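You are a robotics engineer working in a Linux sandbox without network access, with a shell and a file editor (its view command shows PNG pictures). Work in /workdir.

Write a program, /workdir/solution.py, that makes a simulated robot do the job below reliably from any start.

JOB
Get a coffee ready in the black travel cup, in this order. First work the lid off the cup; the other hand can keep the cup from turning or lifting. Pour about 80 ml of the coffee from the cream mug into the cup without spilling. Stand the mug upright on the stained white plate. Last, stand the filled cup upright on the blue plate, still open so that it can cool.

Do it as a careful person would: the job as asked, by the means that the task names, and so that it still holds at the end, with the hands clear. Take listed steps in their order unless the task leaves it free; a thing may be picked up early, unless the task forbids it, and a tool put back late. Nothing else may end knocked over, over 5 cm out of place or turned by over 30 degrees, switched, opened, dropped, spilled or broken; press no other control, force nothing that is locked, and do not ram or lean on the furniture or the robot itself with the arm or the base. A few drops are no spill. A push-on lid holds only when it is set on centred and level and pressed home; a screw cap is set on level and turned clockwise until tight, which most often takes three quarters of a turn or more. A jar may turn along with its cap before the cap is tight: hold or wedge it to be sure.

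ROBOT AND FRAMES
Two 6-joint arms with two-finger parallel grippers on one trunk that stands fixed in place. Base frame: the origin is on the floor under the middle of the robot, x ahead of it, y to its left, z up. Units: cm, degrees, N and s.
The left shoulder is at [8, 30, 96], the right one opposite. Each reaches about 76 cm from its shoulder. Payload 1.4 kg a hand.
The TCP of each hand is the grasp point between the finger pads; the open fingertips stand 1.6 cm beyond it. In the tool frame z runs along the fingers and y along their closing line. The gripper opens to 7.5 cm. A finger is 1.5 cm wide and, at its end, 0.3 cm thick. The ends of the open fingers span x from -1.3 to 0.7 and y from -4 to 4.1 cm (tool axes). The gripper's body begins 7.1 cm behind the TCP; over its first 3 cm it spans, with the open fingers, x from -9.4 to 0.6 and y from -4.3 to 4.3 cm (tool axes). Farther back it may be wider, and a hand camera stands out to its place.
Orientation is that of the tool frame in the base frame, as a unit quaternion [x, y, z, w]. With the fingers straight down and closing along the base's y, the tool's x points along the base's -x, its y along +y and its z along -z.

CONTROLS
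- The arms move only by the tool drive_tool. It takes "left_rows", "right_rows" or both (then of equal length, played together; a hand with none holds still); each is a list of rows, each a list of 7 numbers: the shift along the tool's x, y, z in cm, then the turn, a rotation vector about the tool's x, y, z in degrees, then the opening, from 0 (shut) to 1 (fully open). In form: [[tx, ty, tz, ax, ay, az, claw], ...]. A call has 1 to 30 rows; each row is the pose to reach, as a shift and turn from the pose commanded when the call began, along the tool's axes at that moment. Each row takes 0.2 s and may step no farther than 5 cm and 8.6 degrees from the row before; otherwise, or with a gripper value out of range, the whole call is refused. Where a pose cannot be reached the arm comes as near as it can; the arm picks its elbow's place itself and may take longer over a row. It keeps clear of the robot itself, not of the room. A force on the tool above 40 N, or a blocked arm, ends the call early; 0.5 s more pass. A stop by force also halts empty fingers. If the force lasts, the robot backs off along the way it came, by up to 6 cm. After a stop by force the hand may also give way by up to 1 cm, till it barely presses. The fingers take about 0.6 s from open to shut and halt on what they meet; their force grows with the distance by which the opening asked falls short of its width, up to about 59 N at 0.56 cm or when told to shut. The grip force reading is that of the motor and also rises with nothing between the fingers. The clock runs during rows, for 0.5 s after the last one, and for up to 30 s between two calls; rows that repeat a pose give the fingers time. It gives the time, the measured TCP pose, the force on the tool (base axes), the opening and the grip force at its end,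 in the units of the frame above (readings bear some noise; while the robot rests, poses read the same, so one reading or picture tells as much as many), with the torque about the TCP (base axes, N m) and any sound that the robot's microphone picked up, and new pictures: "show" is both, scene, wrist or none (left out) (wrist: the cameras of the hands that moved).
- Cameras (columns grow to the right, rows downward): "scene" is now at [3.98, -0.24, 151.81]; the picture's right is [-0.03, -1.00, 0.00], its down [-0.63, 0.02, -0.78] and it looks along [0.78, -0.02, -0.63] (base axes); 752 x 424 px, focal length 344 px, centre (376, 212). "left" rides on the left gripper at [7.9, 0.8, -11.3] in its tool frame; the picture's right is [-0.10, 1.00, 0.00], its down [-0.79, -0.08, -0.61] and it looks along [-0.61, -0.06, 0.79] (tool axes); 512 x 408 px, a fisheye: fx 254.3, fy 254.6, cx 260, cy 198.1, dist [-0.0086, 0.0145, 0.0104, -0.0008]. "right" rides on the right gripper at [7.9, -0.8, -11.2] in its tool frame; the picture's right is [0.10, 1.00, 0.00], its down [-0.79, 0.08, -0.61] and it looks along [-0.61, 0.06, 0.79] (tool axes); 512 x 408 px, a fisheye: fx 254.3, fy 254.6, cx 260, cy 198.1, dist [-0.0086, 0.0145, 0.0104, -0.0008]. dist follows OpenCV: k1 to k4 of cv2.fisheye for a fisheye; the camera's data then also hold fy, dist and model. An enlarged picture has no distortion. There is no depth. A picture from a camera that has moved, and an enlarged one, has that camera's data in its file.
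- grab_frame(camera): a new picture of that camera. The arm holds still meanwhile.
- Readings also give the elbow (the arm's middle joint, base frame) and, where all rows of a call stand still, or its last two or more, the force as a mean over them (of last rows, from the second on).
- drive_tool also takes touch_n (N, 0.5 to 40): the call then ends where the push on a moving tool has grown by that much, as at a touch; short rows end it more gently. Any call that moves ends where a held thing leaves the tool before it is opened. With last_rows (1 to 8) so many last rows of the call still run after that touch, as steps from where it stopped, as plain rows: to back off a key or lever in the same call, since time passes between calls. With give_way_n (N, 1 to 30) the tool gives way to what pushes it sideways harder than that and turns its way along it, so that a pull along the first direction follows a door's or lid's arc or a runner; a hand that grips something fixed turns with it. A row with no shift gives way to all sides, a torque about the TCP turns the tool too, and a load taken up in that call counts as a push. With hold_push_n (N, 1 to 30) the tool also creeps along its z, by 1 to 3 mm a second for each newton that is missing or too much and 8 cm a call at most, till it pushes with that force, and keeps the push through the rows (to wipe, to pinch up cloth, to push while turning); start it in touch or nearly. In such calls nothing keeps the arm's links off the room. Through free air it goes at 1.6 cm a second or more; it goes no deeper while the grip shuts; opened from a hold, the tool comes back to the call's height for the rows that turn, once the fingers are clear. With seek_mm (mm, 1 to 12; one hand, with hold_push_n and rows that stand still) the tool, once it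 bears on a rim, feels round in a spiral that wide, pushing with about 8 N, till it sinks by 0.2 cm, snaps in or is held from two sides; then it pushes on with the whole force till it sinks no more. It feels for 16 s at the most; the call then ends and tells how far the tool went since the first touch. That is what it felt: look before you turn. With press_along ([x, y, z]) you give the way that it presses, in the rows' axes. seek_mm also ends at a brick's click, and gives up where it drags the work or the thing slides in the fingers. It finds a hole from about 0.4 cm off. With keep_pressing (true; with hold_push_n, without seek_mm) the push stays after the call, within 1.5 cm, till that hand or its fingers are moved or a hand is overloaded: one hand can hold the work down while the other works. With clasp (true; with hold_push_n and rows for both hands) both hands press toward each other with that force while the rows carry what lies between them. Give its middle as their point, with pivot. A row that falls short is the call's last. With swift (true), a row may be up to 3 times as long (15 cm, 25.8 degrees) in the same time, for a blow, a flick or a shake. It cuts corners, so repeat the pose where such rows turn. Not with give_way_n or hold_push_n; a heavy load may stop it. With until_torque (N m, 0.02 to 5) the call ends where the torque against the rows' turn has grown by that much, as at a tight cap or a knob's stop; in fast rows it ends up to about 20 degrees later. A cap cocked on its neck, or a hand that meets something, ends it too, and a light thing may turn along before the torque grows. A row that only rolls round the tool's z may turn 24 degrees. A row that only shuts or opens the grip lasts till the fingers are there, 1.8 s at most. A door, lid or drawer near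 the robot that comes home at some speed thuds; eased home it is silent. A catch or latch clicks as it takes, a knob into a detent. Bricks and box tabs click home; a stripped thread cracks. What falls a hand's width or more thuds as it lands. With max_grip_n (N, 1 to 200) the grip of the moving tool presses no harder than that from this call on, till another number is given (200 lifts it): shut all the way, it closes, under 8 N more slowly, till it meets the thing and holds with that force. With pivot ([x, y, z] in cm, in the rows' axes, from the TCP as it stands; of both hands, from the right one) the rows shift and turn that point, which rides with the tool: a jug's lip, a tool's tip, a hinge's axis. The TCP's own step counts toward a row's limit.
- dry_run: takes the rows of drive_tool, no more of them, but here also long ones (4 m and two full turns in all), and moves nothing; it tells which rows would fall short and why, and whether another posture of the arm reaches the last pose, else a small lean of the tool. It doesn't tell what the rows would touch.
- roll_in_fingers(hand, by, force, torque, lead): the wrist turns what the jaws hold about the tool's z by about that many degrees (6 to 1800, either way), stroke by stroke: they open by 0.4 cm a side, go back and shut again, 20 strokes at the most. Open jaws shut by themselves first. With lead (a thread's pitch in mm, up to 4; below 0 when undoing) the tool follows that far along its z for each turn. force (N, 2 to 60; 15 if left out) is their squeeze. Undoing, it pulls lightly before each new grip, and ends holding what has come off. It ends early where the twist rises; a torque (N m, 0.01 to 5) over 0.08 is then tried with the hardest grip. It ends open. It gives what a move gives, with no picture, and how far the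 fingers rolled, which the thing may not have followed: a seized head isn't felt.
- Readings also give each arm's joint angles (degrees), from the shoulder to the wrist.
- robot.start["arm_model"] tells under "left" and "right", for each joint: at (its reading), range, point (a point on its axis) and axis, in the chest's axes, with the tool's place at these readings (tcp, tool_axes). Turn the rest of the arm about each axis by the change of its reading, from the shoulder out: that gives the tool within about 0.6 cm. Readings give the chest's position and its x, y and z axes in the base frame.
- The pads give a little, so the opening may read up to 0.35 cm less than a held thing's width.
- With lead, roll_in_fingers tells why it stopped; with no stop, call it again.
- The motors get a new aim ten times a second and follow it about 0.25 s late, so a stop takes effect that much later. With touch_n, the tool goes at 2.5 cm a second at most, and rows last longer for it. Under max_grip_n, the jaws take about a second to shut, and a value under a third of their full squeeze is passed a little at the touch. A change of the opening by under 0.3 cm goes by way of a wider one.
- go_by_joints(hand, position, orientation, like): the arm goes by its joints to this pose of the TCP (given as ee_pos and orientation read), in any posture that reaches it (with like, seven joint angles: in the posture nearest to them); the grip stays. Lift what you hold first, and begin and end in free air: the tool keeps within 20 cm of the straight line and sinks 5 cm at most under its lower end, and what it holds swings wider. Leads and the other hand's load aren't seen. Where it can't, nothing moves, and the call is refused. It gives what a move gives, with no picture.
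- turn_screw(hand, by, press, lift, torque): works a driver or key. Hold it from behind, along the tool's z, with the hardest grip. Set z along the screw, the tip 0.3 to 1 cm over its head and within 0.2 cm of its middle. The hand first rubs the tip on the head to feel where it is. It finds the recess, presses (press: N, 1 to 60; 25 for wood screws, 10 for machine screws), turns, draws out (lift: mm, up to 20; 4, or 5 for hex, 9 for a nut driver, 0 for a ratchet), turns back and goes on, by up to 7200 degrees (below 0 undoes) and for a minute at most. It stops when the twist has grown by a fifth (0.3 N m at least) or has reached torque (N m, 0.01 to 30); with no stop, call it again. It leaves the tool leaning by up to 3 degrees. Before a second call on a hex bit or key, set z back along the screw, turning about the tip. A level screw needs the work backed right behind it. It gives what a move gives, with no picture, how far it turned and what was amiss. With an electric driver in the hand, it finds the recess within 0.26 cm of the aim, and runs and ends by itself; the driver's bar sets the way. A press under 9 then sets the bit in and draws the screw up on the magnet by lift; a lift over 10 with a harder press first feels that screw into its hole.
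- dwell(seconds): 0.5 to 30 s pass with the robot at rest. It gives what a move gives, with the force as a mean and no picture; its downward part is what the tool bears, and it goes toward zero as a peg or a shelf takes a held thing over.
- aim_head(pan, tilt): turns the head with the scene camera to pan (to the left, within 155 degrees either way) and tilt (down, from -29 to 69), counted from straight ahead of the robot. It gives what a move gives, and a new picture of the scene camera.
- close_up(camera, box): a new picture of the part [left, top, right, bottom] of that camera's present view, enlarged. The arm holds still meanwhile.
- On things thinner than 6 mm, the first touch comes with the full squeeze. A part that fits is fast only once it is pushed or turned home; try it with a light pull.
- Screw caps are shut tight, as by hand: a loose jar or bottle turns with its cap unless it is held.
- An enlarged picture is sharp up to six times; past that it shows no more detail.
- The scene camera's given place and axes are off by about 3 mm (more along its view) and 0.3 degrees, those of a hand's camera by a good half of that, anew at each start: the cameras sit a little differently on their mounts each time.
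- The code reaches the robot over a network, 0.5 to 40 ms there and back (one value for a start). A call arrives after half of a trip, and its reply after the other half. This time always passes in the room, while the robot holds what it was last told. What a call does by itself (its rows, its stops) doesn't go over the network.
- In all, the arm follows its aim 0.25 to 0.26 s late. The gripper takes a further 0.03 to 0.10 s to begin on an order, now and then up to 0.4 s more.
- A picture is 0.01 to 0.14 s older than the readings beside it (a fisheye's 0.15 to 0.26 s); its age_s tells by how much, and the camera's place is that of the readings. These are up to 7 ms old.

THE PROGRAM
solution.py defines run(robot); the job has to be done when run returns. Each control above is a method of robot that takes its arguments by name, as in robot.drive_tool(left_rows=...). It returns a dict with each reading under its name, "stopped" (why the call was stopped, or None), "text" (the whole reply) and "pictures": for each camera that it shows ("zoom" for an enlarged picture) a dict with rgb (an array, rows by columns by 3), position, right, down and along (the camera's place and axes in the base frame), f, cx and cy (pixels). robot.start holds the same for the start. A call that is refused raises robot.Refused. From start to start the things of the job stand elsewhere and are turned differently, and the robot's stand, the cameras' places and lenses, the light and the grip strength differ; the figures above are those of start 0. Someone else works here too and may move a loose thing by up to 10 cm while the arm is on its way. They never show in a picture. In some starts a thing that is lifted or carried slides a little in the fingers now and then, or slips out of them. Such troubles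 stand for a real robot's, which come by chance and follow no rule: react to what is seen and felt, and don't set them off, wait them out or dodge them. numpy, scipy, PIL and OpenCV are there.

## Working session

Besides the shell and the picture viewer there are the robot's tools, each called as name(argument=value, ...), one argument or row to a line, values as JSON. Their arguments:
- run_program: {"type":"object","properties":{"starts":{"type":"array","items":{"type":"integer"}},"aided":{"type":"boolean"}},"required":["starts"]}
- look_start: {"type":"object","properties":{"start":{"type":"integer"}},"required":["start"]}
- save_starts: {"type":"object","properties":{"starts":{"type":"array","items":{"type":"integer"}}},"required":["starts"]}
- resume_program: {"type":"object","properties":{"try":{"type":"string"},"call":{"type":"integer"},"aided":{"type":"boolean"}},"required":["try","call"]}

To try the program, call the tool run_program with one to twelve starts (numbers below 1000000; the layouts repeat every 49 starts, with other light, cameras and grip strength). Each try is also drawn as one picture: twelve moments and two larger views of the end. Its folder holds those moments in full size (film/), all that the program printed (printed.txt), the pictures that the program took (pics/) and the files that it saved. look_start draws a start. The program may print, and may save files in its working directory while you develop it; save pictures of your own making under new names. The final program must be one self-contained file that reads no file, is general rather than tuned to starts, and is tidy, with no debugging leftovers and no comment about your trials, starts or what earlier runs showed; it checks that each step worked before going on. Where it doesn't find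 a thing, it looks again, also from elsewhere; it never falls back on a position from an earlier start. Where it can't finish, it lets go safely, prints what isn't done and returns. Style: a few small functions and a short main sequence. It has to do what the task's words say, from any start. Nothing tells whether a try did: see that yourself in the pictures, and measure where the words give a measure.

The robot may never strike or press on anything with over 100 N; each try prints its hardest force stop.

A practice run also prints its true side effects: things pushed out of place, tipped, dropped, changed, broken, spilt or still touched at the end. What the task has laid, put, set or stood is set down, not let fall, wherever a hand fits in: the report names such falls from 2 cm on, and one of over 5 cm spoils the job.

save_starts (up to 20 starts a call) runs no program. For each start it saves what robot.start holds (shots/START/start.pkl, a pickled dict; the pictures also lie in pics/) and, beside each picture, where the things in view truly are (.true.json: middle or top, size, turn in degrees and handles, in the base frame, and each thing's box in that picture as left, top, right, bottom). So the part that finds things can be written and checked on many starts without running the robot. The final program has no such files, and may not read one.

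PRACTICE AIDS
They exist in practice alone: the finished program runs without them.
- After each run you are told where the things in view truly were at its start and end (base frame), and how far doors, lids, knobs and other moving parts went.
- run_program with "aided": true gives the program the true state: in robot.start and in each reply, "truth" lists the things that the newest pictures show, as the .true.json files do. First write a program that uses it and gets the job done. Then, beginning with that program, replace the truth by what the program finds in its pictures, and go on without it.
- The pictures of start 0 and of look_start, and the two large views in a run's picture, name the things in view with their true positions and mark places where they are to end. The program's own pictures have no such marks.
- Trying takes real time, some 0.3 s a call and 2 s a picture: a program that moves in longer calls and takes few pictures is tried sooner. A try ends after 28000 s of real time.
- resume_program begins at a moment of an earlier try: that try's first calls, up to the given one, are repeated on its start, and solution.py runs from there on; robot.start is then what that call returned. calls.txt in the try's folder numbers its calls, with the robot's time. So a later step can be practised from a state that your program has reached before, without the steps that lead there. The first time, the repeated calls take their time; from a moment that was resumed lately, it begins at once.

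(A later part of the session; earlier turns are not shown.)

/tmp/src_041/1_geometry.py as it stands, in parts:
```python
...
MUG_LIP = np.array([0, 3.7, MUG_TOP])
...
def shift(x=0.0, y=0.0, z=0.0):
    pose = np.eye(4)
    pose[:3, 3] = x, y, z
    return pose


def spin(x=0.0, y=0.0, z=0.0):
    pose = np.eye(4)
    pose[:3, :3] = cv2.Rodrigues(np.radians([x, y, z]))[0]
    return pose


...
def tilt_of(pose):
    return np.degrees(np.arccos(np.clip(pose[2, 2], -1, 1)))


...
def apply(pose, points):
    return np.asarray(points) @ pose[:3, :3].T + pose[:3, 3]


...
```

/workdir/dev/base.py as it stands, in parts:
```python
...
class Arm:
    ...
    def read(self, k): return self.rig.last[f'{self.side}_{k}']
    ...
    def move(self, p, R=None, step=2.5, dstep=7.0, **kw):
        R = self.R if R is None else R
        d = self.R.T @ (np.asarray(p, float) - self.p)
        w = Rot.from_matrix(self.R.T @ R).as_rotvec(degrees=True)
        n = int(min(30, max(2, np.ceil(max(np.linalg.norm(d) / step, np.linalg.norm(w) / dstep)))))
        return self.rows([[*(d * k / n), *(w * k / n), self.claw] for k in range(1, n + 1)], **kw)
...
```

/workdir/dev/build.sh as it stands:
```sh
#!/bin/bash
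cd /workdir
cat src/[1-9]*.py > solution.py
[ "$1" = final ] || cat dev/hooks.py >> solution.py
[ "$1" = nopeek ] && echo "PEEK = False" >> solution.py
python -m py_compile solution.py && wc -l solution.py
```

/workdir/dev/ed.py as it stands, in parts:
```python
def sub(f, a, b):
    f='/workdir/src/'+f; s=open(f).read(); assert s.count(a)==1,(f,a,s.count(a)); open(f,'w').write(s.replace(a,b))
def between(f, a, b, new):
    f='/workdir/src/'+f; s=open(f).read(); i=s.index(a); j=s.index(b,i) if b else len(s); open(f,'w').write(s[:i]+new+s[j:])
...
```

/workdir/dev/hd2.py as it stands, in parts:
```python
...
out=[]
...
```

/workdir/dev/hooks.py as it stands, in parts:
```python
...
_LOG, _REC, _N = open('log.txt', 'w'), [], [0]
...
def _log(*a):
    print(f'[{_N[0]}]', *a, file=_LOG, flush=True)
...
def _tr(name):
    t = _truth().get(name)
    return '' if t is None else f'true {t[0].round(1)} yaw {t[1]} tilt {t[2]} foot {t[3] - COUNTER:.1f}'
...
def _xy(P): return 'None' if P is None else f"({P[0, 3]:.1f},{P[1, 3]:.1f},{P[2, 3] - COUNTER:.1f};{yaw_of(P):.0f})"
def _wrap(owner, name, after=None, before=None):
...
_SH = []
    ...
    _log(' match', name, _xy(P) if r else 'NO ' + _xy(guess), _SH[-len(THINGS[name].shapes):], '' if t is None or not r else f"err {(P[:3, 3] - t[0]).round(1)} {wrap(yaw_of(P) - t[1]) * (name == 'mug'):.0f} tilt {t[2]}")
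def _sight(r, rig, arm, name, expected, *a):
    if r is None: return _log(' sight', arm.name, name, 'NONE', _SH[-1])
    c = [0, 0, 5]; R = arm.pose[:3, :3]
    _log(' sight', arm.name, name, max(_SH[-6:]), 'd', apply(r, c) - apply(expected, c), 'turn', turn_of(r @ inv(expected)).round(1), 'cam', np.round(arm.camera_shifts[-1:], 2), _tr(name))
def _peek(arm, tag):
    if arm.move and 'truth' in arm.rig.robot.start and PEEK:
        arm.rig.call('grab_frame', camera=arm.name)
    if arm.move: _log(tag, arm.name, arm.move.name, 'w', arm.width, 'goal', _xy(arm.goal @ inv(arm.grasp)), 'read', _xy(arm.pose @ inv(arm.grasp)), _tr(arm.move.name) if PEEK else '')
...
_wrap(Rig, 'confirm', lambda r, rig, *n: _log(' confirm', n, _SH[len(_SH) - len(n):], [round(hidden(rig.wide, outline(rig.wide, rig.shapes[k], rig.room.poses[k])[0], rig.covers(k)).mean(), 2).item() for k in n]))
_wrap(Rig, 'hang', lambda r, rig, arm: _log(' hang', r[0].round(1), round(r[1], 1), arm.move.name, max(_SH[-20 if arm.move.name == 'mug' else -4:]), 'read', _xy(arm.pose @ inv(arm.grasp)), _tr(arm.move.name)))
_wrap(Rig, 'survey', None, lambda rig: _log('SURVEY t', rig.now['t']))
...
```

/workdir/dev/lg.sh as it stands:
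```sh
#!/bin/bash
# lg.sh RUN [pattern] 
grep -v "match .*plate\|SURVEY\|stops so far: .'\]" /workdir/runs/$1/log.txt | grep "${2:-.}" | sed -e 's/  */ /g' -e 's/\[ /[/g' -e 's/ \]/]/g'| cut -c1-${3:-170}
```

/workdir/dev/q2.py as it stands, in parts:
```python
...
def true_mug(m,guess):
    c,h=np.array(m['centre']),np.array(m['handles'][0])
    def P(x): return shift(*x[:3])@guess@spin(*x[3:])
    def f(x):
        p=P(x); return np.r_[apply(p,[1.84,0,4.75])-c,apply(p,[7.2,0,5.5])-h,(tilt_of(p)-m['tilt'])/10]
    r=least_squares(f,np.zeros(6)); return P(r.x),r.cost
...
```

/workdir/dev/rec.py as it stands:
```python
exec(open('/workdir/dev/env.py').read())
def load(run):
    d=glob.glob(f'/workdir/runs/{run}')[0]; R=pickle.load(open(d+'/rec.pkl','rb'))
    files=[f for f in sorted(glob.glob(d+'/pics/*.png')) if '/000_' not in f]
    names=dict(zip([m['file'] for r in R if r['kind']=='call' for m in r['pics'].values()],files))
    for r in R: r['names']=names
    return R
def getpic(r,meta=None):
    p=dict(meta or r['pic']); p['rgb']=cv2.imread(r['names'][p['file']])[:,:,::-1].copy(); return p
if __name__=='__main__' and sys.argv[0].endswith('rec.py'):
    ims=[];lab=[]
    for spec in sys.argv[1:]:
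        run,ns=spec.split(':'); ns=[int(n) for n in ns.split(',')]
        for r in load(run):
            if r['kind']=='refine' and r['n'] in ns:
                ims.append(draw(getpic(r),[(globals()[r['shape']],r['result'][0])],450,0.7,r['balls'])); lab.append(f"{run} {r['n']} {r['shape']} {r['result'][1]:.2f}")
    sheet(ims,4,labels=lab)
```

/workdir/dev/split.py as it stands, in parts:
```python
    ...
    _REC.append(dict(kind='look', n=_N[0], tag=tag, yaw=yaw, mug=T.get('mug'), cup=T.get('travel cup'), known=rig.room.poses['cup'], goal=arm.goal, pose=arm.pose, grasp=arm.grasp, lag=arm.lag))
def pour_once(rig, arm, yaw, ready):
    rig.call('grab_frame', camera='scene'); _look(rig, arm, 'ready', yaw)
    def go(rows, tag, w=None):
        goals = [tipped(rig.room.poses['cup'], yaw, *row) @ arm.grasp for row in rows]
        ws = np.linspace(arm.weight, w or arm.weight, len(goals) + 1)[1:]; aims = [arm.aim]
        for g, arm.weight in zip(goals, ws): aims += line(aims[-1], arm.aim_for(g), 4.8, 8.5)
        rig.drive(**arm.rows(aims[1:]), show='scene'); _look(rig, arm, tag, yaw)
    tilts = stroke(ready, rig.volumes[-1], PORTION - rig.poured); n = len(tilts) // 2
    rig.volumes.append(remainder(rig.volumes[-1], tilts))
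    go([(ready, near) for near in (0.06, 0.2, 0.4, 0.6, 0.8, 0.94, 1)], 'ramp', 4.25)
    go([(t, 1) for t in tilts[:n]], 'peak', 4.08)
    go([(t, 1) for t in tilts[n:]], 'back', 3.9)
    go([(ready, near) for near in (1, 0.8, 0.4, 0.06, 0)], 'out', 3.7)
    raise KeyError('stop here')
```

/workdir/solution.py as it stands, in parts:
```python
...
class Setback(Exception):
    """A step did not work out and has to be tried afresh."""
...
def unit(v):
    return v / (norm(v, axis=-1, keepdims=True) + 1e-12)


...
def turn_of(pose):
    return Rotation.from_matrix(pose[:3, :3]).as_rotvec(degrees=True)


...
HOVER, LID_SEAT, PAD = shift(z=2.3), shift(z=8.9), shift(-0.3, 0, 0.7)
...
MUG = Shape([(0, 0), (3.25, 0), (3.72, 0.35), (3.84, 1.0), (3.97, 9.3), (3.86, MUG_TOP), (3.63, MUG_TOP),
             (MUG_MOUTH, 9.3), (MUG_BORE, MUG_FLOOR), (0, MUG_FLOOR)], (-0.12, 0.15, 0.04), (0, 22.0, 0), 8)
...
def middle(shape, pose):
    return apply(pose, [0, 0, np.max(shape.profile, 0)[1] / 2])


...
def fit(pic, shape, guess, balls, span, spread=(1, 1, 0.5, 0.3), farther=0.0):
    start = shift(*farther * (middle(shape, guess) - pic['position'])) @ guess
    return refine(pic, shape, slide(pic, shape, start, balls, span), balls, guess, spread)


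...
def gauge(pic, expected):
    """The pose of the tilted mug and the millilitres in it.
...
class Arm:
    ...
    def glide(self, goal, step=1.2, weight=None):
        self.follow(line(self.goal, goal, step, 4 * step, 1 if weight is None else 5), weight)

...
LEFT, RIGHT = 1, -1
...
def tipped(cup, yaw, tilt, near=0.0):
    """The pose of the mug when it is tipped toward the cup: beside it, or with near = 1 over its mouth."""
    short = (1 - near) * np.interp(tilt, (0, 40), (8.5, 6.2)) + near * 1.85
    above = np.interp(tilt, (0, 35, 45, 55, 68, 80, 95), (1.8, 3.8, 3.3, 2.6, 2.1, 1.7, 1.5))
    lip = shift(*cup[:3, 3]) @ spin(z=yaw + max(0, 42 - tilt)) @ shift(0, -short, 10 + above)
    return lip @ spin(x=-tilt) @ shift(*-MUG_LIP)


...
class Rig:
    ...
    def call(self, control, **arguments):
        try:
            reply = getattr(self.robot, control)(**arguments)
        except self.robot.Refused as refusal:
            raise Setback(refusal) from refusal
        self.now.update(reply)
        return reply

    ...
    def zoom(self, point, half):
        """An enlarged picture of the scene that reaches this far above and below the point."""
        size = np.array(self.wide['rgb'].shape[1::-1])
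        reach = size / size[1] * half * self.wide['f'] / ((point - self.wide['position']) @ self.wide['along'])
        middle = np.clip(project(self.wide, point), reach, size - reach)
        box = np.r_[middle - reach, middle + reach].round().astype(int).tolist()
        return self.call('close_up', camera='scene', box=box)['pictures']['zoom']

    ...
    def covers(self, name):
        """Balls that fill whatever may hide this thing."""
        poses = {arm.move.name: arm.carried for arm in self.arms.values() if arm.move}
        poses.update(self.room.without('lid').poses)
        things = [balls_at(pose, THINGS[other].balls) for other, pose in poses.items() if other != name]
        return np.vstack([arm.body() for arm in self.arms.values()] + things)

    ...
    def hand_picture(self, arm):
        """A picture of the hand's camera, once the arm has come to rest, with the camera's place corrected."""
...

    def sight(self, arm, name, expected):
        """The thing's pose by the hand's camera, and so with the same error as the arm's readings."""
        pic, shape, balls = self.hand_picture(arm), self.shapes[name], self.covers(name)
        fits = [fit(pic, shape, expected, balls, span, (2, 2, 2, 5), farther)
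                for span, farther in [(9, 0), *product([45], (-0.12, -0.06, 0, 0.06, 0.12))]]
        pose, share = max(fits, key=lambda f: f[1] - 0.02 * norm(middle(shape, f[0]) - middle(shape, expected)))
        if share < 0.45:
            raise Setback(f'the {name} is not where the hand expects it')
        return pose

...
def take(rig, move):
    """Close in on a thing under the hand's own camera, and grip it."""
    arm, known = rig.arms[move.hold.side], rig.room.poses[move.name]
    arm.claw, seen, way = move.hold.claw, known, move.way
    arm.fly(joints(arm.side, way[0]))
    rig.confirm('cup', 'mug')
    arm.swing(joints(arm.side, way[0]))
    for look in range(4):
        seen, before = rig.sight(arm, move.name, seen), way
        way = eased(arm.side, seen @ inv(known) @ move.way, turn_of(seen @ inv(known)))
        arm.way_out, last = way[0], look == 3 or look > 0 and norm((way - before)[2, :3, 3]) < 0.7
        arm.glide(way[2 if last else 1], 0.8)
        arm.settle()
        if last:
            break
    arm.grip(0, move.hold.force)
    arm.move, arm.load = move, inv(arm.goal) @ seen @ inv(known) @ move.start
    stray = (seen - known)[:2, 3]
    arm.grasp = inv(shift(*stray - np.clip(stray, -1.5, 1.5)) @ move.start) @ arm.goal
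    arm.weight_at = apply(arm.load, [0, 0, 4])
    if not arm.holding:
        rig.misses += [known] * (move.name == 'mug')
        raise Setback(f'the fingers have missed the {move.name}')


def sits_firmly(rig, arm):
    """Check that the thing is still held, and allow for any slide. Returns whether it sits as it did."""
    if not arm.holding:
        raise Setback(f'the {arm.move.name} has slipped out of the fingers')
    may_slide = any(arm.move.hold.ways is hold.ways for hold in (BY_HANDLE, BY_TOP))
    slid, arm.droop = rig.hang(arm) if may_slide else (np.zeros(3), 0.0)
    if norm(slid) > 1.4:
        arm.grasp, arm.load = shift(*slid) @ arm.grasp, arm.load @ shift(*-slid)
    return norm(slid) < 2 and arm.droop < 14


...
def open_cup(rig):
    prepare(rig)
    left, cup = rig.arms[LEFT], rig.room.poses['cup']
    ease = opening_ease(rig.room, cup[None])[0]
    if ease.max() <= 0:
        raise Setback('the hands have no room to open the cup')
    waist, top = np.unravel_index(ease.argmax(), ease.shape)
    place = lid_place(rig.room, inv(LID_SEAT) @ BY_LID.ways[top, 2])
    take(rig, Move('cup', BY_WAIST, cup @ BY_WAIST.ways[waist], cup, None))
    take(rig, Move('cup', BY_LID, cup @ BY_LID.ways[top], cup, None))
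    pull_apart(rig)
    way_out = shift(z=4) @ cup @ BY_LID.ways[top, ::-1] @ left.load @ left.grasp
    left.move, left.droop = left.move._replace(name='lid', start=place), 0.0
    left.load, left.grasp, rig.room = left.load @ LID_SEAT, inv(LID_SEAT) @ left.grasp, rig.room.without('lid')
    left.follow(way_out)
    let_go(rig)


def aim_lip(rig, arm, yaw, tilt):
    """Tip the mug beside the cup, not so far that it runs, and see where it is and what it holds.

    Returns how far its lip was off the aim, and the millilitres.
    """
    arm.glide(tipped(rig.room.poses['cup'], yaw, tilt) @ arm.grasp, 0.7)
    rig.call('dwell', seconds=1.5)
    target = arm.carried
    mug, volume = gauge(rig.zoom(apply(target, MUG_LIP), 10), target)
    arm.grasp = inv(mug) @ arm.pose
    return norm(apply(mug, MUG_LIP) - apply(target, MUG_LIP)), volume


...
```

```bash
cd /workdir && cat dev/ed.py; cat > dev/q3.py <<'EOF'
exec(open('/workdir/dev/q2.py').read())
E={}; L={}
for d in sorted(glob.glob(f'/workdir/runs/{sys.argv[1]}_*')):
    R=pickle.load(open(d+'/rec.pkl','rb')); out=[]
    for r in R:
        if r['kind']!='look' or r['tag']=='out' or not r['mug'] or not r['cup']: continue
        G=r['goal']@inv(r['grasp']); T,_=true_mug(r['mug'],G)
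        F=inv(shift(*r['known'][:3,3])@spin(z=r['yaw'])); Ft=inv(shift(*r['cup']['centre'])@shift(z=-5)@spin(z=r['yaw']))
        g=apply(F@G,MUG_LIP); lag=apply(F@r['pose']@inv(r['grasp']),MUG_LIP)-g; t=apply(Ft@T,MUG_LIP)-g
        out.append(f"{r['tag']} {t.round(1)}"); E.setdefault(r['tag'],[]).append(np.r_[t,lag,t-lag,r['mug']['tilt']-tilt_of(G)]); L.setdefault(r['tag'],[]).append(r['lag'])
    print(d[-3:],*out)
for k,v in E.items(): print(k,'true|lag|hidden|tilt mean',np.mean(v,0).round(1),'sd',np.std(v,0).round(1),'\n   jointlag',np.mean(L[k],0).round(1),np.std(L[k],0).round(1))
EOF
python dev/q3.py 045 | sed -e 's/  */ /g'
```

```text
def sub(f, a, b):
    f='/workdir/src/'+f; s=open(f).read(); assert s.count(a)==1,(f,a,s.count(a)); open(f,'w').write(s.replace(a,b))
def between(f, a, b, new):
    f='/workdir/src/'+f; s=open(f).read(); i=s.index(a); j=s.index(b,i) if b else len(s); open(f,'w').write(s[:i]+new+s[j:])
G,V,A,P,R,S='1_geometry.py 2_vision.py 3_arms.py 4_plans.py 6_rig.py 7_steps.py'.split()
107 ready [-0.1 -0.9 -0.7] ramp [-0.2 -0.9 -0.5] peak [-0.2 -1.5 1. ] back [-0.4 -0.8 -0.2]
108 ready [-0.3 -1. -1.5] ramp [-0.2 -1.2 -1.9] peak [-0.3 -1.9 -0.1] back [-0.3 -1.1 -0.7]
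110 ready [-0.1 -0.3 -0.1] ramp [ 0.2 -0.4 -0. ] peak [-0. -0.5 0.9] back [-0.1 -0.5 0.6]
111 ready [0.1 0.2 0.2] ramp [ 0.5 -0. 0.2] peak [ 0.1 0.5 -0.2] back [0. 0. 0.6]
112 ready [ 0.1 -0.2 -0.8] ramp [ 0.1 -0.3 -0.8] peak [ 0.2 -0.7 1.1] back [-0. -0.2 0.6]
113 ready [ 0. -0.1 -0.2] ramp [ 0.1 -0.3 0.2] peak [-0.3 0.1 0.9] back [-0.2 -0.2 0.6]
115 ready [0.3 0.7 0.5] ramp [0.2 0.6 0.6] peak [-0.1 0.9 0.6] back [-0.2 0.8 1.2]
116 ready [ 0.1 -0.3 -0.5] ramp [ 0.2 -0.5 -1.4] peak [ 0.3 -0.3 -0.5] back [ 0.1 -0.2 -0. ]
117 ready [-0.2 0.2 -0.3] ramp [-0.2 0.2 0.2] peak [-0.2 0.3 0.6] back [-0.4 0.4 1. ]
t20 ready [ 0.6 0.5 -0.2]
t76 ready [-0.3 -0. -0.5] ramp [-0.5 -0.3 -0.3] peak [-0.3 -0.8 1. ] back [-0.6 -0.2 0.1]
t99 ready [-0. -0.4 -0.9] ramp [ 0.1 -0.8 -1.2] peak [ 0.3 -1.1 0.2] back [-0. -0.6 -0.1]
ready true|lag|hidden|tilt mean [ 0. -0.1 -0.4 0. 0.1 -0.1 -0. -0.2 -0.3 0.2] sd [0.3 0.5 0.5 0.1 0.2 0.2 0.2 0.5 0.5 0.5] 
 jointlag [-0.1 0. -0.1 -0. 0.3 -0.1] [0.2 0.2 0.3 0.2 0.3 0.3]
ramp true|lag|hidden|tilt mean [ 0. -0.4 -0.5 0. 0. 0. -0. -0.4 -0.5 0.5] sd [0.3 0.5 0.8 0.1 0.2 0.4 0.3 0.4 0.5 0.8] 
 jointlag [-0.1 0.1 -0.2 0.4 0.2 0. ] [0.1 0.3 0.3 0.2 0.2 0.2]
peak true|lag|hidden|tilt mean [-0. -0.4 0.5 -0. -0.1 0.4 -0. -0.3 0.1 1.1] sd [0.2 0.8 0.5 0.1 0.2 0.4 0.2 0.7 0.5 0.9] 
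 jointlag [ 0. 0.1 -0. 0.9 -0.2 -0. ] [0.2 0.4 0.5 0.5 0.3 0.3]
back true|lag|hidden|tilt mean [-0.2 -0.2 0.3 -0.1 -0. 0.7 -0.1 -0.2 -0.4 1.2] sd [0.2 0.5 0.5 0.1 0.2 0.2 0.2 0.4 0.5 0.6] 
 jointlag [-0.2 0.3 0. 1. 0.6 0.1] [0.2 0.3 0.3 0.4 0.2 0.3]
```

```bash
cd /workdir; python - <<'EOF'
exec(open('dev/ed.py').read())
between(R,"    def sight(self",None,'''    def sight(self, pic, name, expected):
        """A standing thing's pose by a hand's camera, and so with the same error as the arm's readings, or None."""
        shape, balls = self.shapes[name], self.covers(name)
        fits = [fit(pic, shape, expected, balls, span, (2, 2, 2, 5), farther)
                for span, farther in [(9, 0), *product([45], (-0.12, -0.06, 0, 0.06, 0.12))]]
        pose, share = max(fits, key=lambda f: f[1] - 0.02 * norm(middle(shape, f[0]) - middle(shape, expected)))
        return pose if share > 0.45 else None

    def hang(self, pic, arm):
        """The pose in the tool's frame of what the hand holds, by its camera, or None. It may have slid or swung."""
        shape, balls = self.shapes[arm.move.name], self.covers(arm.move.name)
        guesses = [arm.pose @ PAD @ spin(y=angle) @ inv(PAD) @ arm.load @ shift(z=-drop)
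                   for drop in (0, 1.5, 3, 4.5) for angle in ((0, 10, 20, 30, 40) if shape is MUG else [0])]
        fits = [fit(pic, shape, guess, balls, 12, (1, 0.7, 1, 5)) for guess in guesses]
        pose, share = max(fits, key=lambda f: f[1] - 0.004 * abs(turn_of(inv(arm.pose) @ f[0] @ inv(arm.load))[1]))
        return inv(arm.pose) @ pose if share > 0.55 else None


''')
sub(S,'''        seen, before = rig.sight(arm, move.name, seen), way
''','''        seen, before = rig.sight(rig.hand_picture(arm), move.name, seen), way
        if seen is None:
            raise Setback(f'the {move.name} is not where the hand expects it')
''')
sub(S,'''    slid, arm.droop = rig.hang(arm) if may_slide else (np.zeros(3), 0.0)
    if norm(slid) > 1.4:
''','''    slid, load = np.zeros(3), rig.hang(rig.hand_picture(arm), arm) if may_slide else None
    if load is not None:
        slid, arm.droop = ((inv(load) - inv(arm.load)) @ PAD)[:3, 3], max(0, turn_of(load @ inv(arm.load))[1])
    if norm(slid) > 1.4:
''')
sub(S,"arm.weight_at = apply(arm.load, [0, 0, 4])","arm.weight_at, arm.droop = apply(arm.load, [0, 0, 4]), 0.0")
sub(S,"left.move, left.droop = left.move._replace(name='lid', start=place), 0.0","left.move = left.move._replace(name='lid', start=place)")
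between(S,"def aim_lip","def pour_once",'''def side_view(rig, arm):
    """Where the mug's lip is by the hand's camera, which sees mug and cup side by side, or None."""
    pic, cup = rig.hand_picture(arm), rig.room.poses['cup']
    seen, load = rig.sight(pic, 'cup', cup), rig.hang(pic, arm)
    return None if seen is None or load is None else apply(cup @ inv(seen) @ arm.pose @ load, MUG_LIP)


def aim_lip(rig, arm, yaw, tilt):
    """Tip the mug beside the cup, not so far that it runs, and see where it is and what it holds.

    The head tells in which direction the lip lies, and the side view how far away.
    Returns how far the lip was off the aim, and the millilitres.
    """
    arm.glide(tipped(rig.room.poses['cup'], yaw, tilt) @ arm.grasp, 0.7)
    rig.call('dwell', seconds=0.5)
    target, from_side = apply(arm.carried, MUG_LIP), side_view(rig, arm)
    pic = rig.zoom(target, 10)
    mug, volume = gauge(pic, arm.carried)
    if from_side is not None:
        ray = unit(apply(mug, MUG_LIP) - pic['position'])
        mug = shift(*ray * np.clip(ray @ (from_side - apply(mug, MUG_LIP)), -1.2, 2.5)) @ mug
    arm.grasp = inv(mug) @ arm.pose
    return norm(apply(mug, MUG_LIP) - target), volume


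''')
H='dev/hooks.py'; s=open(H).read()
i,j=s.index("def _sight("),s.index("def _peek")
s=s[:i]+'''def _sight(r, rig, pic, name, expected, *a):
    arm = rig.arms[LEFT if 'left' in pic['file'] else RIGHT]
    if r is None: return _log(' sight', arm.name, name, 'NONE', max(_SH[-6:]))
    c = [0, 0, 5]
    _log(' sight', arm.name, name, max(_SH[-6:]), 'd', apply(r, c) - apply(expected, c), 'turn', turn_of(r @ inv(expected)).round(1), 'cam', np.round(arm.camera_shifts[-1:], 2), _tr(name))
def _hang(r, rig, pic, arm):
    _REC.append(dict(kind='hang', n=_N[0], result=r))
    _log(' hang', *['NONE'] if r is None else (((inv(r) - inv(arm.load)) @ PAD)[:3, 3].round(1), turn_of(r @ inv(arm.load)).round(0)), arm.move.name, max(_SH[-20 if arm.move.name == 'mug' else -4:]), 'read', _xy(arm.pose @ inv(arm.grasp)))
'''+s[j:]
i=s.index("_wrap(Rig, 'hang'"); j=s.index("\n",i)
s=s[:i]+"_wrap(Rig, 'hang', _hang); _wrap(None, 'side_view', lambda r, *a: _REC.append(dict(kind='side', n=_N[0], result=r)))"+s[j:]
open(H,'w').write(s)
EOF
sed -i "s/    raise KeyError('stop here')//" dev/split.py
dev/build.sh nopeek && cat dev/split.py >> solution.py && python -m py_compile solution.py && grep -c side_view solution.py; dev/lg.sh 045_start20 | grep -B3 -A12 blocked | cut -c1-140;  dev/lg.sh 045_start110 | grep -B6 -A4 missed | cut -c1-170; dev/lg.sh 045_start113 | grep -B3 -A3 "no longer" | cut -c1-170
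```

```text
1431 solution.py
3
[149] confirm ('cup',) [0.6] [0.0]
[151] hang [0.6 0.1 0.1] 2.7 mug 0.99 read (48.9,3.8,2.4;142) true [48.2 4.4 92.9] yaw 140.0 tilt 8 foot 0.5
[154] gauge ml 78.5 tilt 38 30.3 lip d [-1.38 0.52 -0.38] turn [7.7 -0.9 0.] true tilt 29
[155] note ['stopped in row 11 (left hand): the arm was blocked; the commanded pose is now the measured one']
[158] gauge ml 115.6 tilt 43 41.0 lip d [0.13 -0.21 -1.03] turn [2.1 -0.6 -0.] true tilt 42
[161] gauge ml 124.1 tilt 52 51.7 lip d [-0.13 0.05 -0.75] turn [0.3 -0.8 0.] true tilt 52
[164] gauge ml 124.5 tilt 52 51.9 lip d [0.03 -0.01 -0.53] turn [0.1 -0.2 -0.] true tilt 53
[165] confirm ('cup',) [0.67] [0.0]
[166] stroke [52. 124.1 80.] peak 81.5
[167] note ['stopped in row 7 (left hand): the arm was blocked; the commanded pose is now the measured one']
[170] carried left mug w 1.4 goal (48.5,3.9,3.3;142) read (48.2,4.2,2.6;142) 
[172] hang [0.6 0.1 0.3] 1.8 mug 0.99 read (48.2,4.2,2.6;142) true [47.6 4.7 93.1] yaw 140.0 tilt 10 foot 0.6
[174] release left mug w 1.37 goal (48.5,3.9,-0.8;142) read (49.6,3.5,1.4;142) 
[185] match cup (38.9,-6.3,0.0;0) [0.99, 0.8] err [-0.1 -0.1 0.] 0 tilt 0
[186] match mug (48.4,3.6,0.0;140) [0.63] err [-0.1 -0.2 0.] -2 tilt 0
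[187] match lid (55.7,43.6,0.0;0) [0.98] err [0.3 -0.2 0.] 0 tilt 0
[187] TAKE mug BY_HANDLE 1 h-40/d38 (48.4,3.6,0.0;140) > (47.7,28.8,0.7;140) q [-28. 2. 122. 4. -9. 7.]
[191] confirm ('cup', 'mug') [0.73, 0.83] [0.0, 0.0]
[194] sight left mug 0.9 d [-0.25 -0.06 3.24] turn [-1.4 -2. 0.] cam [-0.18] true [48.4 3.8 91.4] yaw 142.0 tilt 0 foot 0.0
[197] sight left mug 0.89 d [-0.25 -0.09 -0.12] turn [-2.9 -2.1 -0.1] cam [-0.15] true [48.4 3.8 91.4] yaw 142.0 tilt 0 foot 0.0
[200] taken w 1.37 off [-0.12 -0.06 -0.09] trim [0.3 -0.3 -0.5 0.1 -0.4 -0.4] q3 126.0
[203] hang [0.5 0. -0.] 1.4 mug 0.94 read (48.2,3.6,1.7;141) true [48.6 3.9 92.9] yaw 139.0 tilt 1 foot 1.3
[11] match mug (66.2,12.7,0.0;66) [0.92] err [-0.6 0.3 0.] 1 tilt 0
[11] TAKE mug BY_RIM 1 h-24/d25 (66.2,12.7,0.0;66) > (51.5,20.0,0.0;125) q [-18. 36. 74. 6. -5. 3.]
[15] confirm ('cup', 'mug') [0.86, 0.91] [0.0, 0.0]
[18] sight left mug 0.63 d [0.12 -0.79 0.41] turn [-1.4 3.4 0.] cam [-0.06] true [66.7 12.4 91.4] yaw 65.0 tilt 0 foot 0.0
[22] sight left mug 0.84 d [0.05 0.38 0.91] turn [-1.3 -1.9 0.1] cam [-0.04] true [66.7 12.4 91.4] yaw 65.0 tilt 0 foot 0.0
[26] sight left mug 0.82 d [0.04 -0.06 0.45] turn [-0.2 0.3 -0.] cam [-0.04] true [66.7 12.4 91.4] yaw 65.0 tilt 0 foot 0.0
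[31] SETBACK in take the fingers have missed the mug shares [0.61, 0.63]
[31] release left mug w 0.0 goal (66.2,12.7,0.0;66) read (66.2,12.7,-0.0;66) 
[42] match cup (50.2,2.5,0.0;0) [0.86, 0.48] err [-0.8 0.3 0.] 0 tilt 0
[43] match mug (66.2,12.7,0.0;66) [0.91] err [-0.6 0.3 0.] 1 tilt 0
[43] TAKE mug BY_RIM 1 h-24/d25 (66.2,12.7,0.0;66) > (51.5,20.0,0.0;125) q [-18. 36. 74. 6. -5. 3.]
[8] match cup (58.4,0.3,0.0;0) [0.93, 0.42] err [-0.8 0.1 0.] 0 tilt 0
[9] match mug (40.0,5.9,0.0;-36) [0.95] err [-0.6 -0.1 0.] -0 tilt 0
[9] TAKE mug BY_RIM 1 h24/d30 (40.0,5.9,0.0;-36) > (36.5,-4.0,0.0;-160) q [-50. 7. 103. 44. 56. -60.]
[12] SETBACK in confirm the cup is no longer where it was shares [0.95, 0.34]
[19] match cup (58.3,0.2,0.0;0) [0.89, 0.42] err [-0.9 0. 0.] 0 tilt 0
[20] match mug (40.0,5.9,0.0;-36) [0.95] err [-0.6 -0.1 0.] -0 tilt 0
[20] TAKE mug BY_RIM 1 h24/d30 (40.0,5.9,0.0;-36) > (36.5,-4.0,0.0;-160) q [-50. 7. 103. 44. 56. -60.]
```

run_program(
  starts=[108,99,107,76,110,111,112,115,116,63],
  aided=true,
)

```text
start 108: the program ran to its end; ended at 350 s after 214 calls; force stops 0; side effects: none; picture: runs/046_start108/film.png
truly, at the start (base frame, cm): travel cup middle [46.3, -7.9, 96.4], turned 108.0 degrees; mug middle [58.4, 3.4, 96.1], turned -94.0 degrees; side plate middle [48.2, 24.9, 92.4], turned -134.0 degrees; side plate middle [52.1, -38.8, 92.4], turned 98.0 degrees; travel cup lid middle [46.3, -7.9, 101.0], turned 108.0 degrees; coffee drawer middle [57.6, -43.5, 75.9], slid to 0.0 (shut 0.0, open 38.0); utensil drawer middle [57.6, 21.5, 75.9], slid to 0.0 (shut 0.0, open 38.0); coffee pod middle [66.5, 30.5, 93.6], turned -90.0 degrees; pod jar middle [69.0, 49.0, 97.5], turned -28.0 degrees; pod jar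 lid middle [69.0, 49.0, 102.8], turned -28.0 degrees; food can middle [73.0, 39.0, 96.8], turned -90.0 degrees
truly, at the end (base frame, cm): travel cup middle [52.3, -39.6, 97.0], turned 110.0 degrees; mug middle [46.5, 24.6, 96.8], turned -168.0 degrees; side plate middle [48.2, 24.9, 92.4], turned -134.0 degrees; side plate middle [52.1, -38.8, 92.4], turned 98.0 degrees
truly, parts that move: coffee drawer slides from 0 (shut) to 380 (open) mm: 0 at the start, 0 to 0 on the way, 0 at the end; utensil drawer slides from 0 (shut) to 380 (open) mm: 0 at the start, 0 to 0 on the way, 0 at the end
About 92 ml poured.

start 99: the program ran to its end; ended at 402 s after 253 calls; force stops 0; side effects: none; picture: runs/046_start99/film.png
truly, at the start (base frame, cm): travel cup middle [62.2, -15.1, 96.4], turned 100.0 degrees; mug middle [52.9, 8.5, 96.1], turned 81.0 degrees; side plate middle [49.7, 32.8, 92.4], turned 5.0 degrees; side plate middle [46.8, -42.7, 92.4], turned -45.0 degrees; utensil drawer middle [57.6, 21.5, 75.9], slid to 0.0 (shut 0.0, open 38.0); coffee drawer middle [57.6, -43.5, 75.9], slid to 0.0 (shut 0.0, open 38.0); travel cup lid middle [62.2, -15.1, 101.0], turned 100.0 degrees; coffee pod middle [66.5, 30.5, 93.6], turned -90.0 degrees; pod jar middle [69.0, 49.0, 97.5], turned -28.0 degrees; coffee pod middle [74.0, 30.5, 93.6], turned -50.0 degrees; food can middle [73.0, 39.0, 96.8], turned -90.0 degrees
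truly, at the end (base frame, cm): travel cup middle [47.6, -41.3, 97.0], turned 119.0 degrees; mug middle [49.3, 34.2, 96.8], turned 151.0 degrees; side plate middle [49.7, 32.8, 92.4], turned 5.0 degrees; side plate middle [46.8, -42.7, 92.4], turned -45.0 degrees
truly, parts that move: utensil drawer slides from 0 (shut) to 380 (open) mm: 0 at the start, 0 to 0 on the way, 0 at the end; coffee drawer slides from 0 (shut) to 380 (open) mm: 0 at the start, 0 to 0 on the way, 0 at the end
About 92 ml poured.

start 107: the program ran to its end; ended at 386 s after 252 calls; force stops 0; side effects: none; picture: runs/046_start107/film.png
truly, at the start (base frame, cm): travel cup middle [59.5, 0.8, 96.4], turned -35.0 degrees; mug middle [42.0, 10.6, 96.1], turned 72.0 degrees; side plate middle [48.9, 34.2, 92.4], turned 105.0 degrees; side plate middle [44.7, -27.1, 92.4], turned -6.0 degrees; utensil drawer middle [57.6, 31.5, 75.9], slid to 0.0 (shut 0.0, open 38.0); coffee pod middle [66.5, 40.5, 93.6], turned -90.0 degrees; travel cup lid middle [59.5, 0.8, 101.0], turned -35.0 degrees
truly, at the end (base frame, cm): travel cup middle [45.1, -26.4, 97.0], turned -27.0 degrees; mug middle [48.1, 35.9, 96.8], turned 148.0 degrees; side plate middle [48.9, 34.2, 92.4], turned 105.0 degrees; side plate middle [44.7, -27.1, 92.4], turned -6.0 degrees; travel cup lid middle [56.3, 52.6, 92.1], turned 22.0 degrees
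truly, parts that move: utensil drawer slides from 0 (shut) to 380 (open) mm: 0 at the start, 0 to 0 on the way, 0 at the end; coffee drawer slides from 0 (shut) to 380 (open) mm: 0 at the start, 0 to 0 on the way, 0 at the end
About 93 ml poured.

start 76: the program ran to its end; ended at 530 s after 324 calls; force stops 0; side effects: none; picture: runs/046_start76/film.png
truly, at the start (base frame, cm): travel cup middle [62.2, 1.4, 96.4], turned 93.0 degrees; mug middle [58.4, 14.7, 96.1], turned -1.0 degrees; side plate middle [48.3, 36.2, 92.4], turned 147.0 degrees; side plate middle [56.3, -21.4, 92.4], turned -145.0 degrees; coffee drawer middle [57.6, -33.5, 75.9], slid to 0.0 (shut 0.0, open 38.0); utensil drawer middle [57.6, 31.5, 75.9], slid to 0.0 (shut 0.0, open 38.0); coffee pod middle [66.5, 40.5, 93.6], turned -90.0 degrees; travel cup lid middle [62.2, 1.4, 101.0], turned 93.0 degrees
truly, at the end (base frame, cm): travel cup middle [56.8, -21.9, 97.0], turned 95.0 degrees; mug middle [47.3, 37.8, 96.8], turned 132.0 degrees; side plate middle [48.3, 36.2, 92.4], turned 147.0 degrees; side plate middle [56.3, -21.4, 92.4], turned -145.0 degrees; travel cup lid middle [41.9, -11.8, 92.1], turned 157.0 degrees
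truly, parts that move: coffee drawer slides from 0 (shut) to 380 (open) mm: 0 at the start, 0 to 0 on the way, 0 at the end; utensil drawer slides from 0 (shut) to 380 (open) mm: 0 at the start, 0 to 0 on the way, 0 at the end
Setback: stopped in row 9 (left hand): the held thing left the tool; the commanded pose is now the measured one.
Setback: the cup hangs too loosely in the fingers.
About 95 ml poured.

start 110: the program ran to its end; ended at 362 s after 227 calls; force stops 0; side effects: none; picture: runs/046_start110/film.png
truly, at the start (base frame, cm): travel cup middle [51.0, 2.2, 96.4], turned 46.0 degrees; mug middle [67.5, 14.0, 96.1], turned 65.0 degrees; side plate middle [58.0, 39.1, 92.4], turned -9.0 degrees; side plate middle [62.3, -19.9, 92.4], turned -84.0 degrees; coffee drawer middle [67.6, -33.5, 75.9], slid to 0.0 (shut 0.0, open 38.0); utensil drawer middle [67.6, 31.5, 75.9], slid to 0.0 (shut 0.0, open 38.0); travel cup lid middle [51.0, 2.2, 101.0], turned 46.0 degrees; coffee pod middle [76.5, 40.5, 93.6], turned -90.0 degrees
truly, at the end (base frame, cm): travel cup middle [62.5, -19.5, 97.0], turned 53.0 degrees; mug middle [56.8, 39.9, 96.8], turned 156.0 degrees; side plate middle [58.0, 39.1, 92.4], turned -9.0 degrees; side plate middle [62.4, -20.0, 92.4], turned -84.0 degrees; travel cup lid middle [54.0, 57.7, 92.1], turned 90.0 degrees
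truly, parts that move: coffee drawer slides from 0 (shut) to 380 (open) mm: 0 at the start, 0 to 0 on the way, 0 at the end; utensil drawer slides from 0 (shut) to 380 (open) mm: 0 at the start, 0 to 0 on the way, 0 at the end
About 98 ml poured.

start 111: the program ran to its end; ended at 398 s after 256 calls; force stops 0; side effects: none; picture: runs/046_start111/film.png
truly, at the start (base frame, cm): travel cup middle [48.5, -1.2, 96.4], turned -40.0 degrees; mug middle [49.4, 12.4, 96.1], turned -138.0 degrees; side plate middle [48.5, 41.7, 92.4], turned -87.0 degrees; side plate middle [54.9, -19.2, 92.4], turned -77.0 degrees; coffee drawer middle [57.6, -33.5, 75.9], slid to 0.0 (shut 0.0, open 38.0); utensil drawer middle [57.6, 31.5, 75.9], slid to 0.0 (shut 0.0, open 38.0); travel cup lid middle [48.5, -1.2, 101.0], turned -40.0 degrees; coffee pod middle [66.5, 40.5, 93.6], turned -90.0 degrees; coffee pod middle [74.0, 40.5, 93.6], turned -50.0 degrees
truly, at the end (base frame, cm): travel cup middle [55.2, -18.4, 97.0], turned -36.0 degrees; mug middle [47.1, 41.6, 96.8], turned 150.0 degrees; side plate middle [48.5, 41.7, 92.4], turned -87.0 degrees; side plate middle [54.9, -19.2, 92.4], turned -77.0 degrees; travel cup lid middle [42.0, -10.1, 92.1], turned -25.0 degrees; coffee pod middle [66.5, 40.5, 93.6], turned -90.0 degrees
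truly, parts that move: coffee drawer slides from 0 (shut) to 380 (open) mm: 0 at the start, 0 to 0 on the way, 0 at the end; utensil drawer slides from 0 (shut) to 380 (open) mm: 0 at the start, 0 to 0 on the way, 0 at the end
About 99 ml poured.

start 112: the program ran to its end; ended at 354 s after 222 calls; force stops 0; side effects: none; picture: runs/046_start112/film.png
truly, at the start (base frame, cm): travel cup middle [60.1, -8.9, 96.4], turned 143.0 degrees; mug middle [73.3, 7.8, 96.1], turned 159.0 degrees; side plate middle [62.0, 30.9, 92.4], turned -65.0 degrees; side plate middle [65.2, -37.1, 92.4], turned 68.0 degrees; travel cup lid middle [60.1, -8.9, 101.0], turned 143.0 degrees; utensil drawer middle [72.6, 26.5, 75.9], slid to 0.0 (shut 0.0, open 38.0); coffee drawer middle [72.6, -38.5, 75.9], slid to 0.0 (shut 0.0, open 38.0); coffee pod middle [81.5, 35.5, 93.6], turned -90.0 degrees
truly, at the end (base frame, cm): travel cup middle [66.2, -37.2, 97.0], turned 144.0 degrees; mug middle [61.0, 31.9, 96.8], turned 161.0 degrees; side plate middle [62.0, 30.9, 92.4], turned -65.0 degrees; side plate middle [65.2, -37.1, 92.4], turned 68.0 degrees; travel cup lid middle [56.9, 49.0, 92.1], turned -175.0 degrees
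truly, parts that move: utensil drawer slides from 0 (shut) to 380 (open) mm: 0 at the start, 0 to 0 on the way, 0 at the end; coffee drawer slides from 0 (shut) to 380 (open) mm: 0 at the start, 0 to 0 on the way, 0 at the end
About 88 ml poured.

start 115: the program ran to its end; ended at 453 s after 290 calls; force stops 0; side effects: none; picture: runs/046_start115/film.png
truly, at the start (base frame, cm): travel cup middle [55.7, 4.2, 96.4], turned -65.0 degrees; mug middle [43.5, 14.5, 96.1], turned 67.0 degrees; side plate middle [53.0, 33.0, 92.4], turned -90.0 degrees; side plate middle [51.6, -27.4, 92.4], turned -103.0 degrees; utensil drawer middle [57.6, 31.5, 75.9], slid to 0.0 (shut 0.0, open 38.0); coffee drawer middle [57.6, -33.5, 75.9], slid to 0.0 (shut 0.0, open 38.0); coffee pod middle [66.5, 40.5, 93.6], turned -90.0 degrees; travel cup lid middle [55.7, 4.2, 101.0], turned -65.0 degrees; coffee pod middle [74.0, 40.5, 93.6], turned -50.0 degrees
truly, at the end (base frame, cm): travel cup middle [51.7, -26.9, 97.0], turned -68.0 degrees; mug middle [51.5, 33.3, 96.8], turned 149.0 degrees; side plate middle [53.0, 33.0, 92.4], turned -90.0 degrees; side plate middle [51.6, -27.4, 92.4], turned -103.0 degrees; travel cup lid middle [44.1, 49.6, 92.1], turned -35.0 degrees
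truly, parts that move: utensil drawer slides from 0 (shut) to 380 (open) mm: 0 at the start, 0 to 0 on the way, 0 at the end; coffee drawer slides from 0 (shut) to 380 (open) mm: 0 at the start, 0 to 0 on the way, 0 at the end
Setback: stopped in row 22 (left hand): the held thing left the tool; the commanded pose is now the measured one.
Setback: the mug hangs too loosely in the fingers.
About 92 ml poured.

start 116: the program ran to its end; ended at 412 s after 256 calls; force stops 0; side effects: none; picture: runs/046_start116/film.png
truly, at the start (base frame, cm): travel cup middle [54.0, -2.3, 96.4], turned -22.0 degrees; mug middle [55.7, 11.8, 96.1], turned 20.0 degrees; side plate middle [61.2, 34.2, 92.4], turned 81.0 degrees; side plate middle [70.9, -21.3, 92.4], turned -77.0 degrees; utensil drawer middle [67.6, 31.5, 75.9], slid to 0.0 (shut 0.0, open 38.0); coffee drawer middle [67.6, -33.5, 75.9], slid to 0.0 (shut 0.0, open 38.0); travel cup lid middle [54.0, -2.3, 101.0], turned -22.0 degrees; coffee pod middle [76.5, 40.5, 93.6], turned -90.0 degrees
truly, at the end (base frame, cm): travel cup middle [71.5, -21.2, 97.0], turned -18.0 degrees; mug middle [60.7, 35.4, 96.8], turned 141.0 degrees; side plate middle [61.2, 34.2, 92.4], turned 81.0 degrees; side plate middle [70.9, -21.3, 92.4], turned -77.0 degrees; travel cup lid middle [54.9, 49.8, 92.1], turned 19.0 degrees
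truly, parts that move: utensil drawer slides from 0 (shut) to 380 (open) mm: 0 at the start, 0 to 0 on the way, 0 at the end; coffee drawer slides from 0 (shut) to 380 (open) mm: 0 at the start, 0 to 0 on the way, 0 at the end
About 92 ml poured.

start 63: the program ran to its end; ended at 357 s after 220 calls; force stops 0; side effects: none; picture: runs/046_start63/film.png
truly, at the start (base frame, cm): travel cup middle [60.1, -8.9, 96.4], turned 143.0 degrees; mug middle [73.3, 7.8, 96.1], turned 159.0 degrees; side plate middle [62.0, 30.9, 92.4], turned -65.0 degrees; side plate middle [65.2, -37.1, 92.4], turned 68.0 degrees; travel cup lid middle [60.1, -8.9, 101.0], turned 143.0 degrees; utensil drawer middle [72.6, 26.5, 75.9], slid to 0.0 (shut 0.0, open 38.0); coffee drawer middle [72.6, -38.5, 75.9], slid to 0.0 (shut 0.0, open 38.0); coffee pod middle [81.5, 35.5, 93.6], turned -90.0 degrees
truly, at the end (base frame, cm): travel cup middle [65.5, -37.1, 97.0], turned 144.0 degrees; mug middle [61.1, 32.4, 96.8], turned 160.0 degrees; side plate middle [62.0, 30.9, 92.4], turned -65.0 degrees; side plate middle [65.2, -37.1, 92.4], turned 68.0 degrees; travel cup lid middle [57.6, 50.4, 92.1], turned -174.0 degrees
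truly, parts that move: utensil drawer slides from 0 (shut) to 380 (open) mm: 0 at the start, 0 to 0 on the way, 0 at the end; coffee drawer slides from 0 (shut) to 380 (open) mm: 0 at the start, 0 to 0 on the way, 0 at the end
About 88 ml poured.
```

```bash
cd /workdir && python dev/q3.py 046 | sed -e 's/  */ /g'; cat > dev/q4.py <<'EOF'
exec(open('/workdir/dev/q2.py').read())
E=[]
for d in sorted(glob.glob(f'/workdir/runs/{sys.argv[1]}_*')):
    R=pickle.load(open(d+'/rec.pkl','rb')); C={r['n']:r for r in R if r['kind']=='call'}; S={r['n']:r for r in R if r['kind']=='side'}; out=[]
    for g in [r for r in R if r['kind']=='gauge']:
        n=g['n']; s=S[n-1]['result']; lip=apply(g['result'][0],MUG_LIP); ray=unit(lip-g['pic']['position'])
        if C[n]['truth']:
            m=[t for t in C[n]['truth'] if t['name']=='mug'][0]; T,_=true_mug(m,g['result'][0])
            tc=[t for r in C.values() if r['n']<=n for t in r['truth'] or [] if t['name']=='travel cup'][-1]['centre']
            t=apply(T,MUG_LIP)-(np.array(tc)-[0,0,5])+C[n]['room']['cup'][:3,3]
            out.append(f"{ray@(lip-t):.1f}/"+('None' if s is None else f"{ray@(s-t):.1f}"))
            if s is not None: E.append([ray@(lip-t),ray@(s-t),*(s-t)])
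        else: out.append('None' if s is None else f"{ray@(s-lip):.1f}|{norm(np.cross(ray,s-lip)):.1f}")
    print(d[-3:],*out)
if E: print(np.mean(E,0).round(2),np.std(E,0).round(2))
EOF
python dev/q4.py 046
```

```text
107 ready [-0. -0.1 -0.1] ramp [ 0.1 -0.1 0.3] peak [-0. -0.3 1.1] back [-0.2 0. 0.4]
108 ready [-0.1 0.1 -0.6] ramp [ 0. -0.1 -0.8] peak [-0.1 0. -0.1] back [-0.2 0.2 0.5]
110 ready [ 0.2 0.4 -0.3] ramp [0.3 0.1 0.2] peak [0.1 0.4 0.9] back [0. 0.3 0.7]
111 ready [ 0.2 -0.1 -0.3] ramp [ 0.3 -0.2 -0.1] peak [ 0.2 0.2 -0.4] back [ 0.3 -0.2 0.5]
112 ready [-0. -0. -0.1] ramp [ 0.2 -0.3 -0.4] peak [ 0.3 -0.7 1.4] back [-0. -0. 1.4]
115 ready [-0.2 -0.2 -0.1] ramp [-0.2 -0.4 0.3] peak [-0.3 -0.1 0.2] back [-0.4 -0.1 0.8]
116 ready [ 0.3 0.3 -0.6] ramp [ 0.3 -0.1 -0.7] peak [ 0.6 0.2 -0. ] back [0.2 0.1 0.4]
t63 ready [ 0.2 0.2 -0.8] ramp [ 0.3 -0.1 -1. ] peak [ 0.5 -0.5 1.1] back [0.2 0.3 0.3]
t76 ready [-0.5 -0.1 -0.5] ramp [-0.4 -0.2 -0.3] peak [-0.5 -0.6 1.1] back [-0.8 -0.2 0.6]
t99 ready [ 0.2 0.5 -0.5] ramp [ 0.2 0.2 -0.7] peak [0.2 0. 0. ] back [-0. 0.3 0.5]
ready true|lag|hidden|tilt mean [ 0. 0.1 -0.4 0. 0. -0.3 -0. 0. -0.1 -0.1] sd [0.2 0.2 0.2 0.1 0.2 0.2 0.2 0.2 0.2 0.5] 
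 jointlag [-0.1 -0.1 -0.3 0.3 0.3 -0.1] [0.2 0.2 0.4 0.3 0.2 0.4]
ramp true|lag|hidden|tilt mean [ 0.1 -0.1 -0.3 0. -0.1 -0.1 0.1 -0. -0.2 0.1] sd [0.2 0.2 0.5 0.1 0.1 0.4 0.2 0.2 0.2 0.8] 
 jointlag [-0.1 -0.1 -0.1 0.3 0.1 0. ] [0.2 0.3 0.3 0.2 0.2 0.3]
peak true|lag|hidden|tilt mean [ 0.1 -0.1 0.5 -0. -0.2 0.3 0.1 0. 0.3 0.6] sd [0.3 0.4 0.6 0.1 0.2 0.2 0.3 0.4 0.6 0.9] 
 jointlag [-0.1 -0.1 -0. 0.9 -0.1 0.1] [0.2 0.2 0.2 0.2 0.3 0.3]
back true|lag|hidden|tilt mean [-0.1 0.1 0.6 -0. -0.1 0.7 -0.1 0.2 -0. 0.9] sd [0.3 0.2 0.3 0.1 0.1 0.3 0.3 0.2 0.2 0.5] 
 jointlag [-0.2 0.3 -0. 1. 0.6 0.1] [0.2 0.3 0.4 0.4 0.3 0.3]
107 -0.3/0.1 -0.1/0.1 -0.4/0.1 0.1/0.0 -0.5/0.1 -1.1/-0.1
108 -1.1/0.1 -0.8/0.2 -1.0/0.0 -1.0/-0.1 -1.3/-0.0 -1.4/-0.1
110 0.6/0.1 0.1/0.1 -0.1/0.0 -0.5/0.1 -0.1/0.2 -0.1/0.1
111 0.3/0.1 0.2/0.5 -0.2/-0.1 -0.3/0.1 -0.1/-0.0 -0.7/-0.1
112 0.2/0.1 0.1/0.1 -0.3/0.0 -0.3/0.0 -0.6/0.0 -0.6/0.0
115 -0.3/0.2 0.2/0.0 0.0/-0.2 -0.5/-0.3 -0.9/-0.1 -0.4/0.0
116 -0.1/0.3 0.0/0.1 0.6/0.3 -0.3/0.0 -0.9/0.1 -0.7/0.1
t63 -0.3/-0.0 0.2/0.0 -0.5/-0.1 -0.6/-0.3 -0.5/-0.1 -0.6/-0.1
t76 -0.4/-0.1 -0.6/0.0 -0.5/-0.4 -0.9/-0.5 -0.6/-0.4 -1.2/-0.4
t99 -0.4/0.2 -0.5/0.5 -0.6/0.2 -0.4/0.2 -1.2/0.6 -0.9/0.2
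[-0.42  0.04  0.15  0.05  0.13] [0.45 0.2  0.19 0.6  0.16]
```

```bash
cd /workdir; python - <<'EOF' && dev/build.sh nopeek && rm -rf /tmp/src_047 && cp -r src /tmp/src_047
exec(open('dev/ed.py').read())
sub(P,"near * 1.85","near * 1.7")
EOF
grep -c "near \* 1.7" solution.py
```

```text
1431 solution.py
1
```

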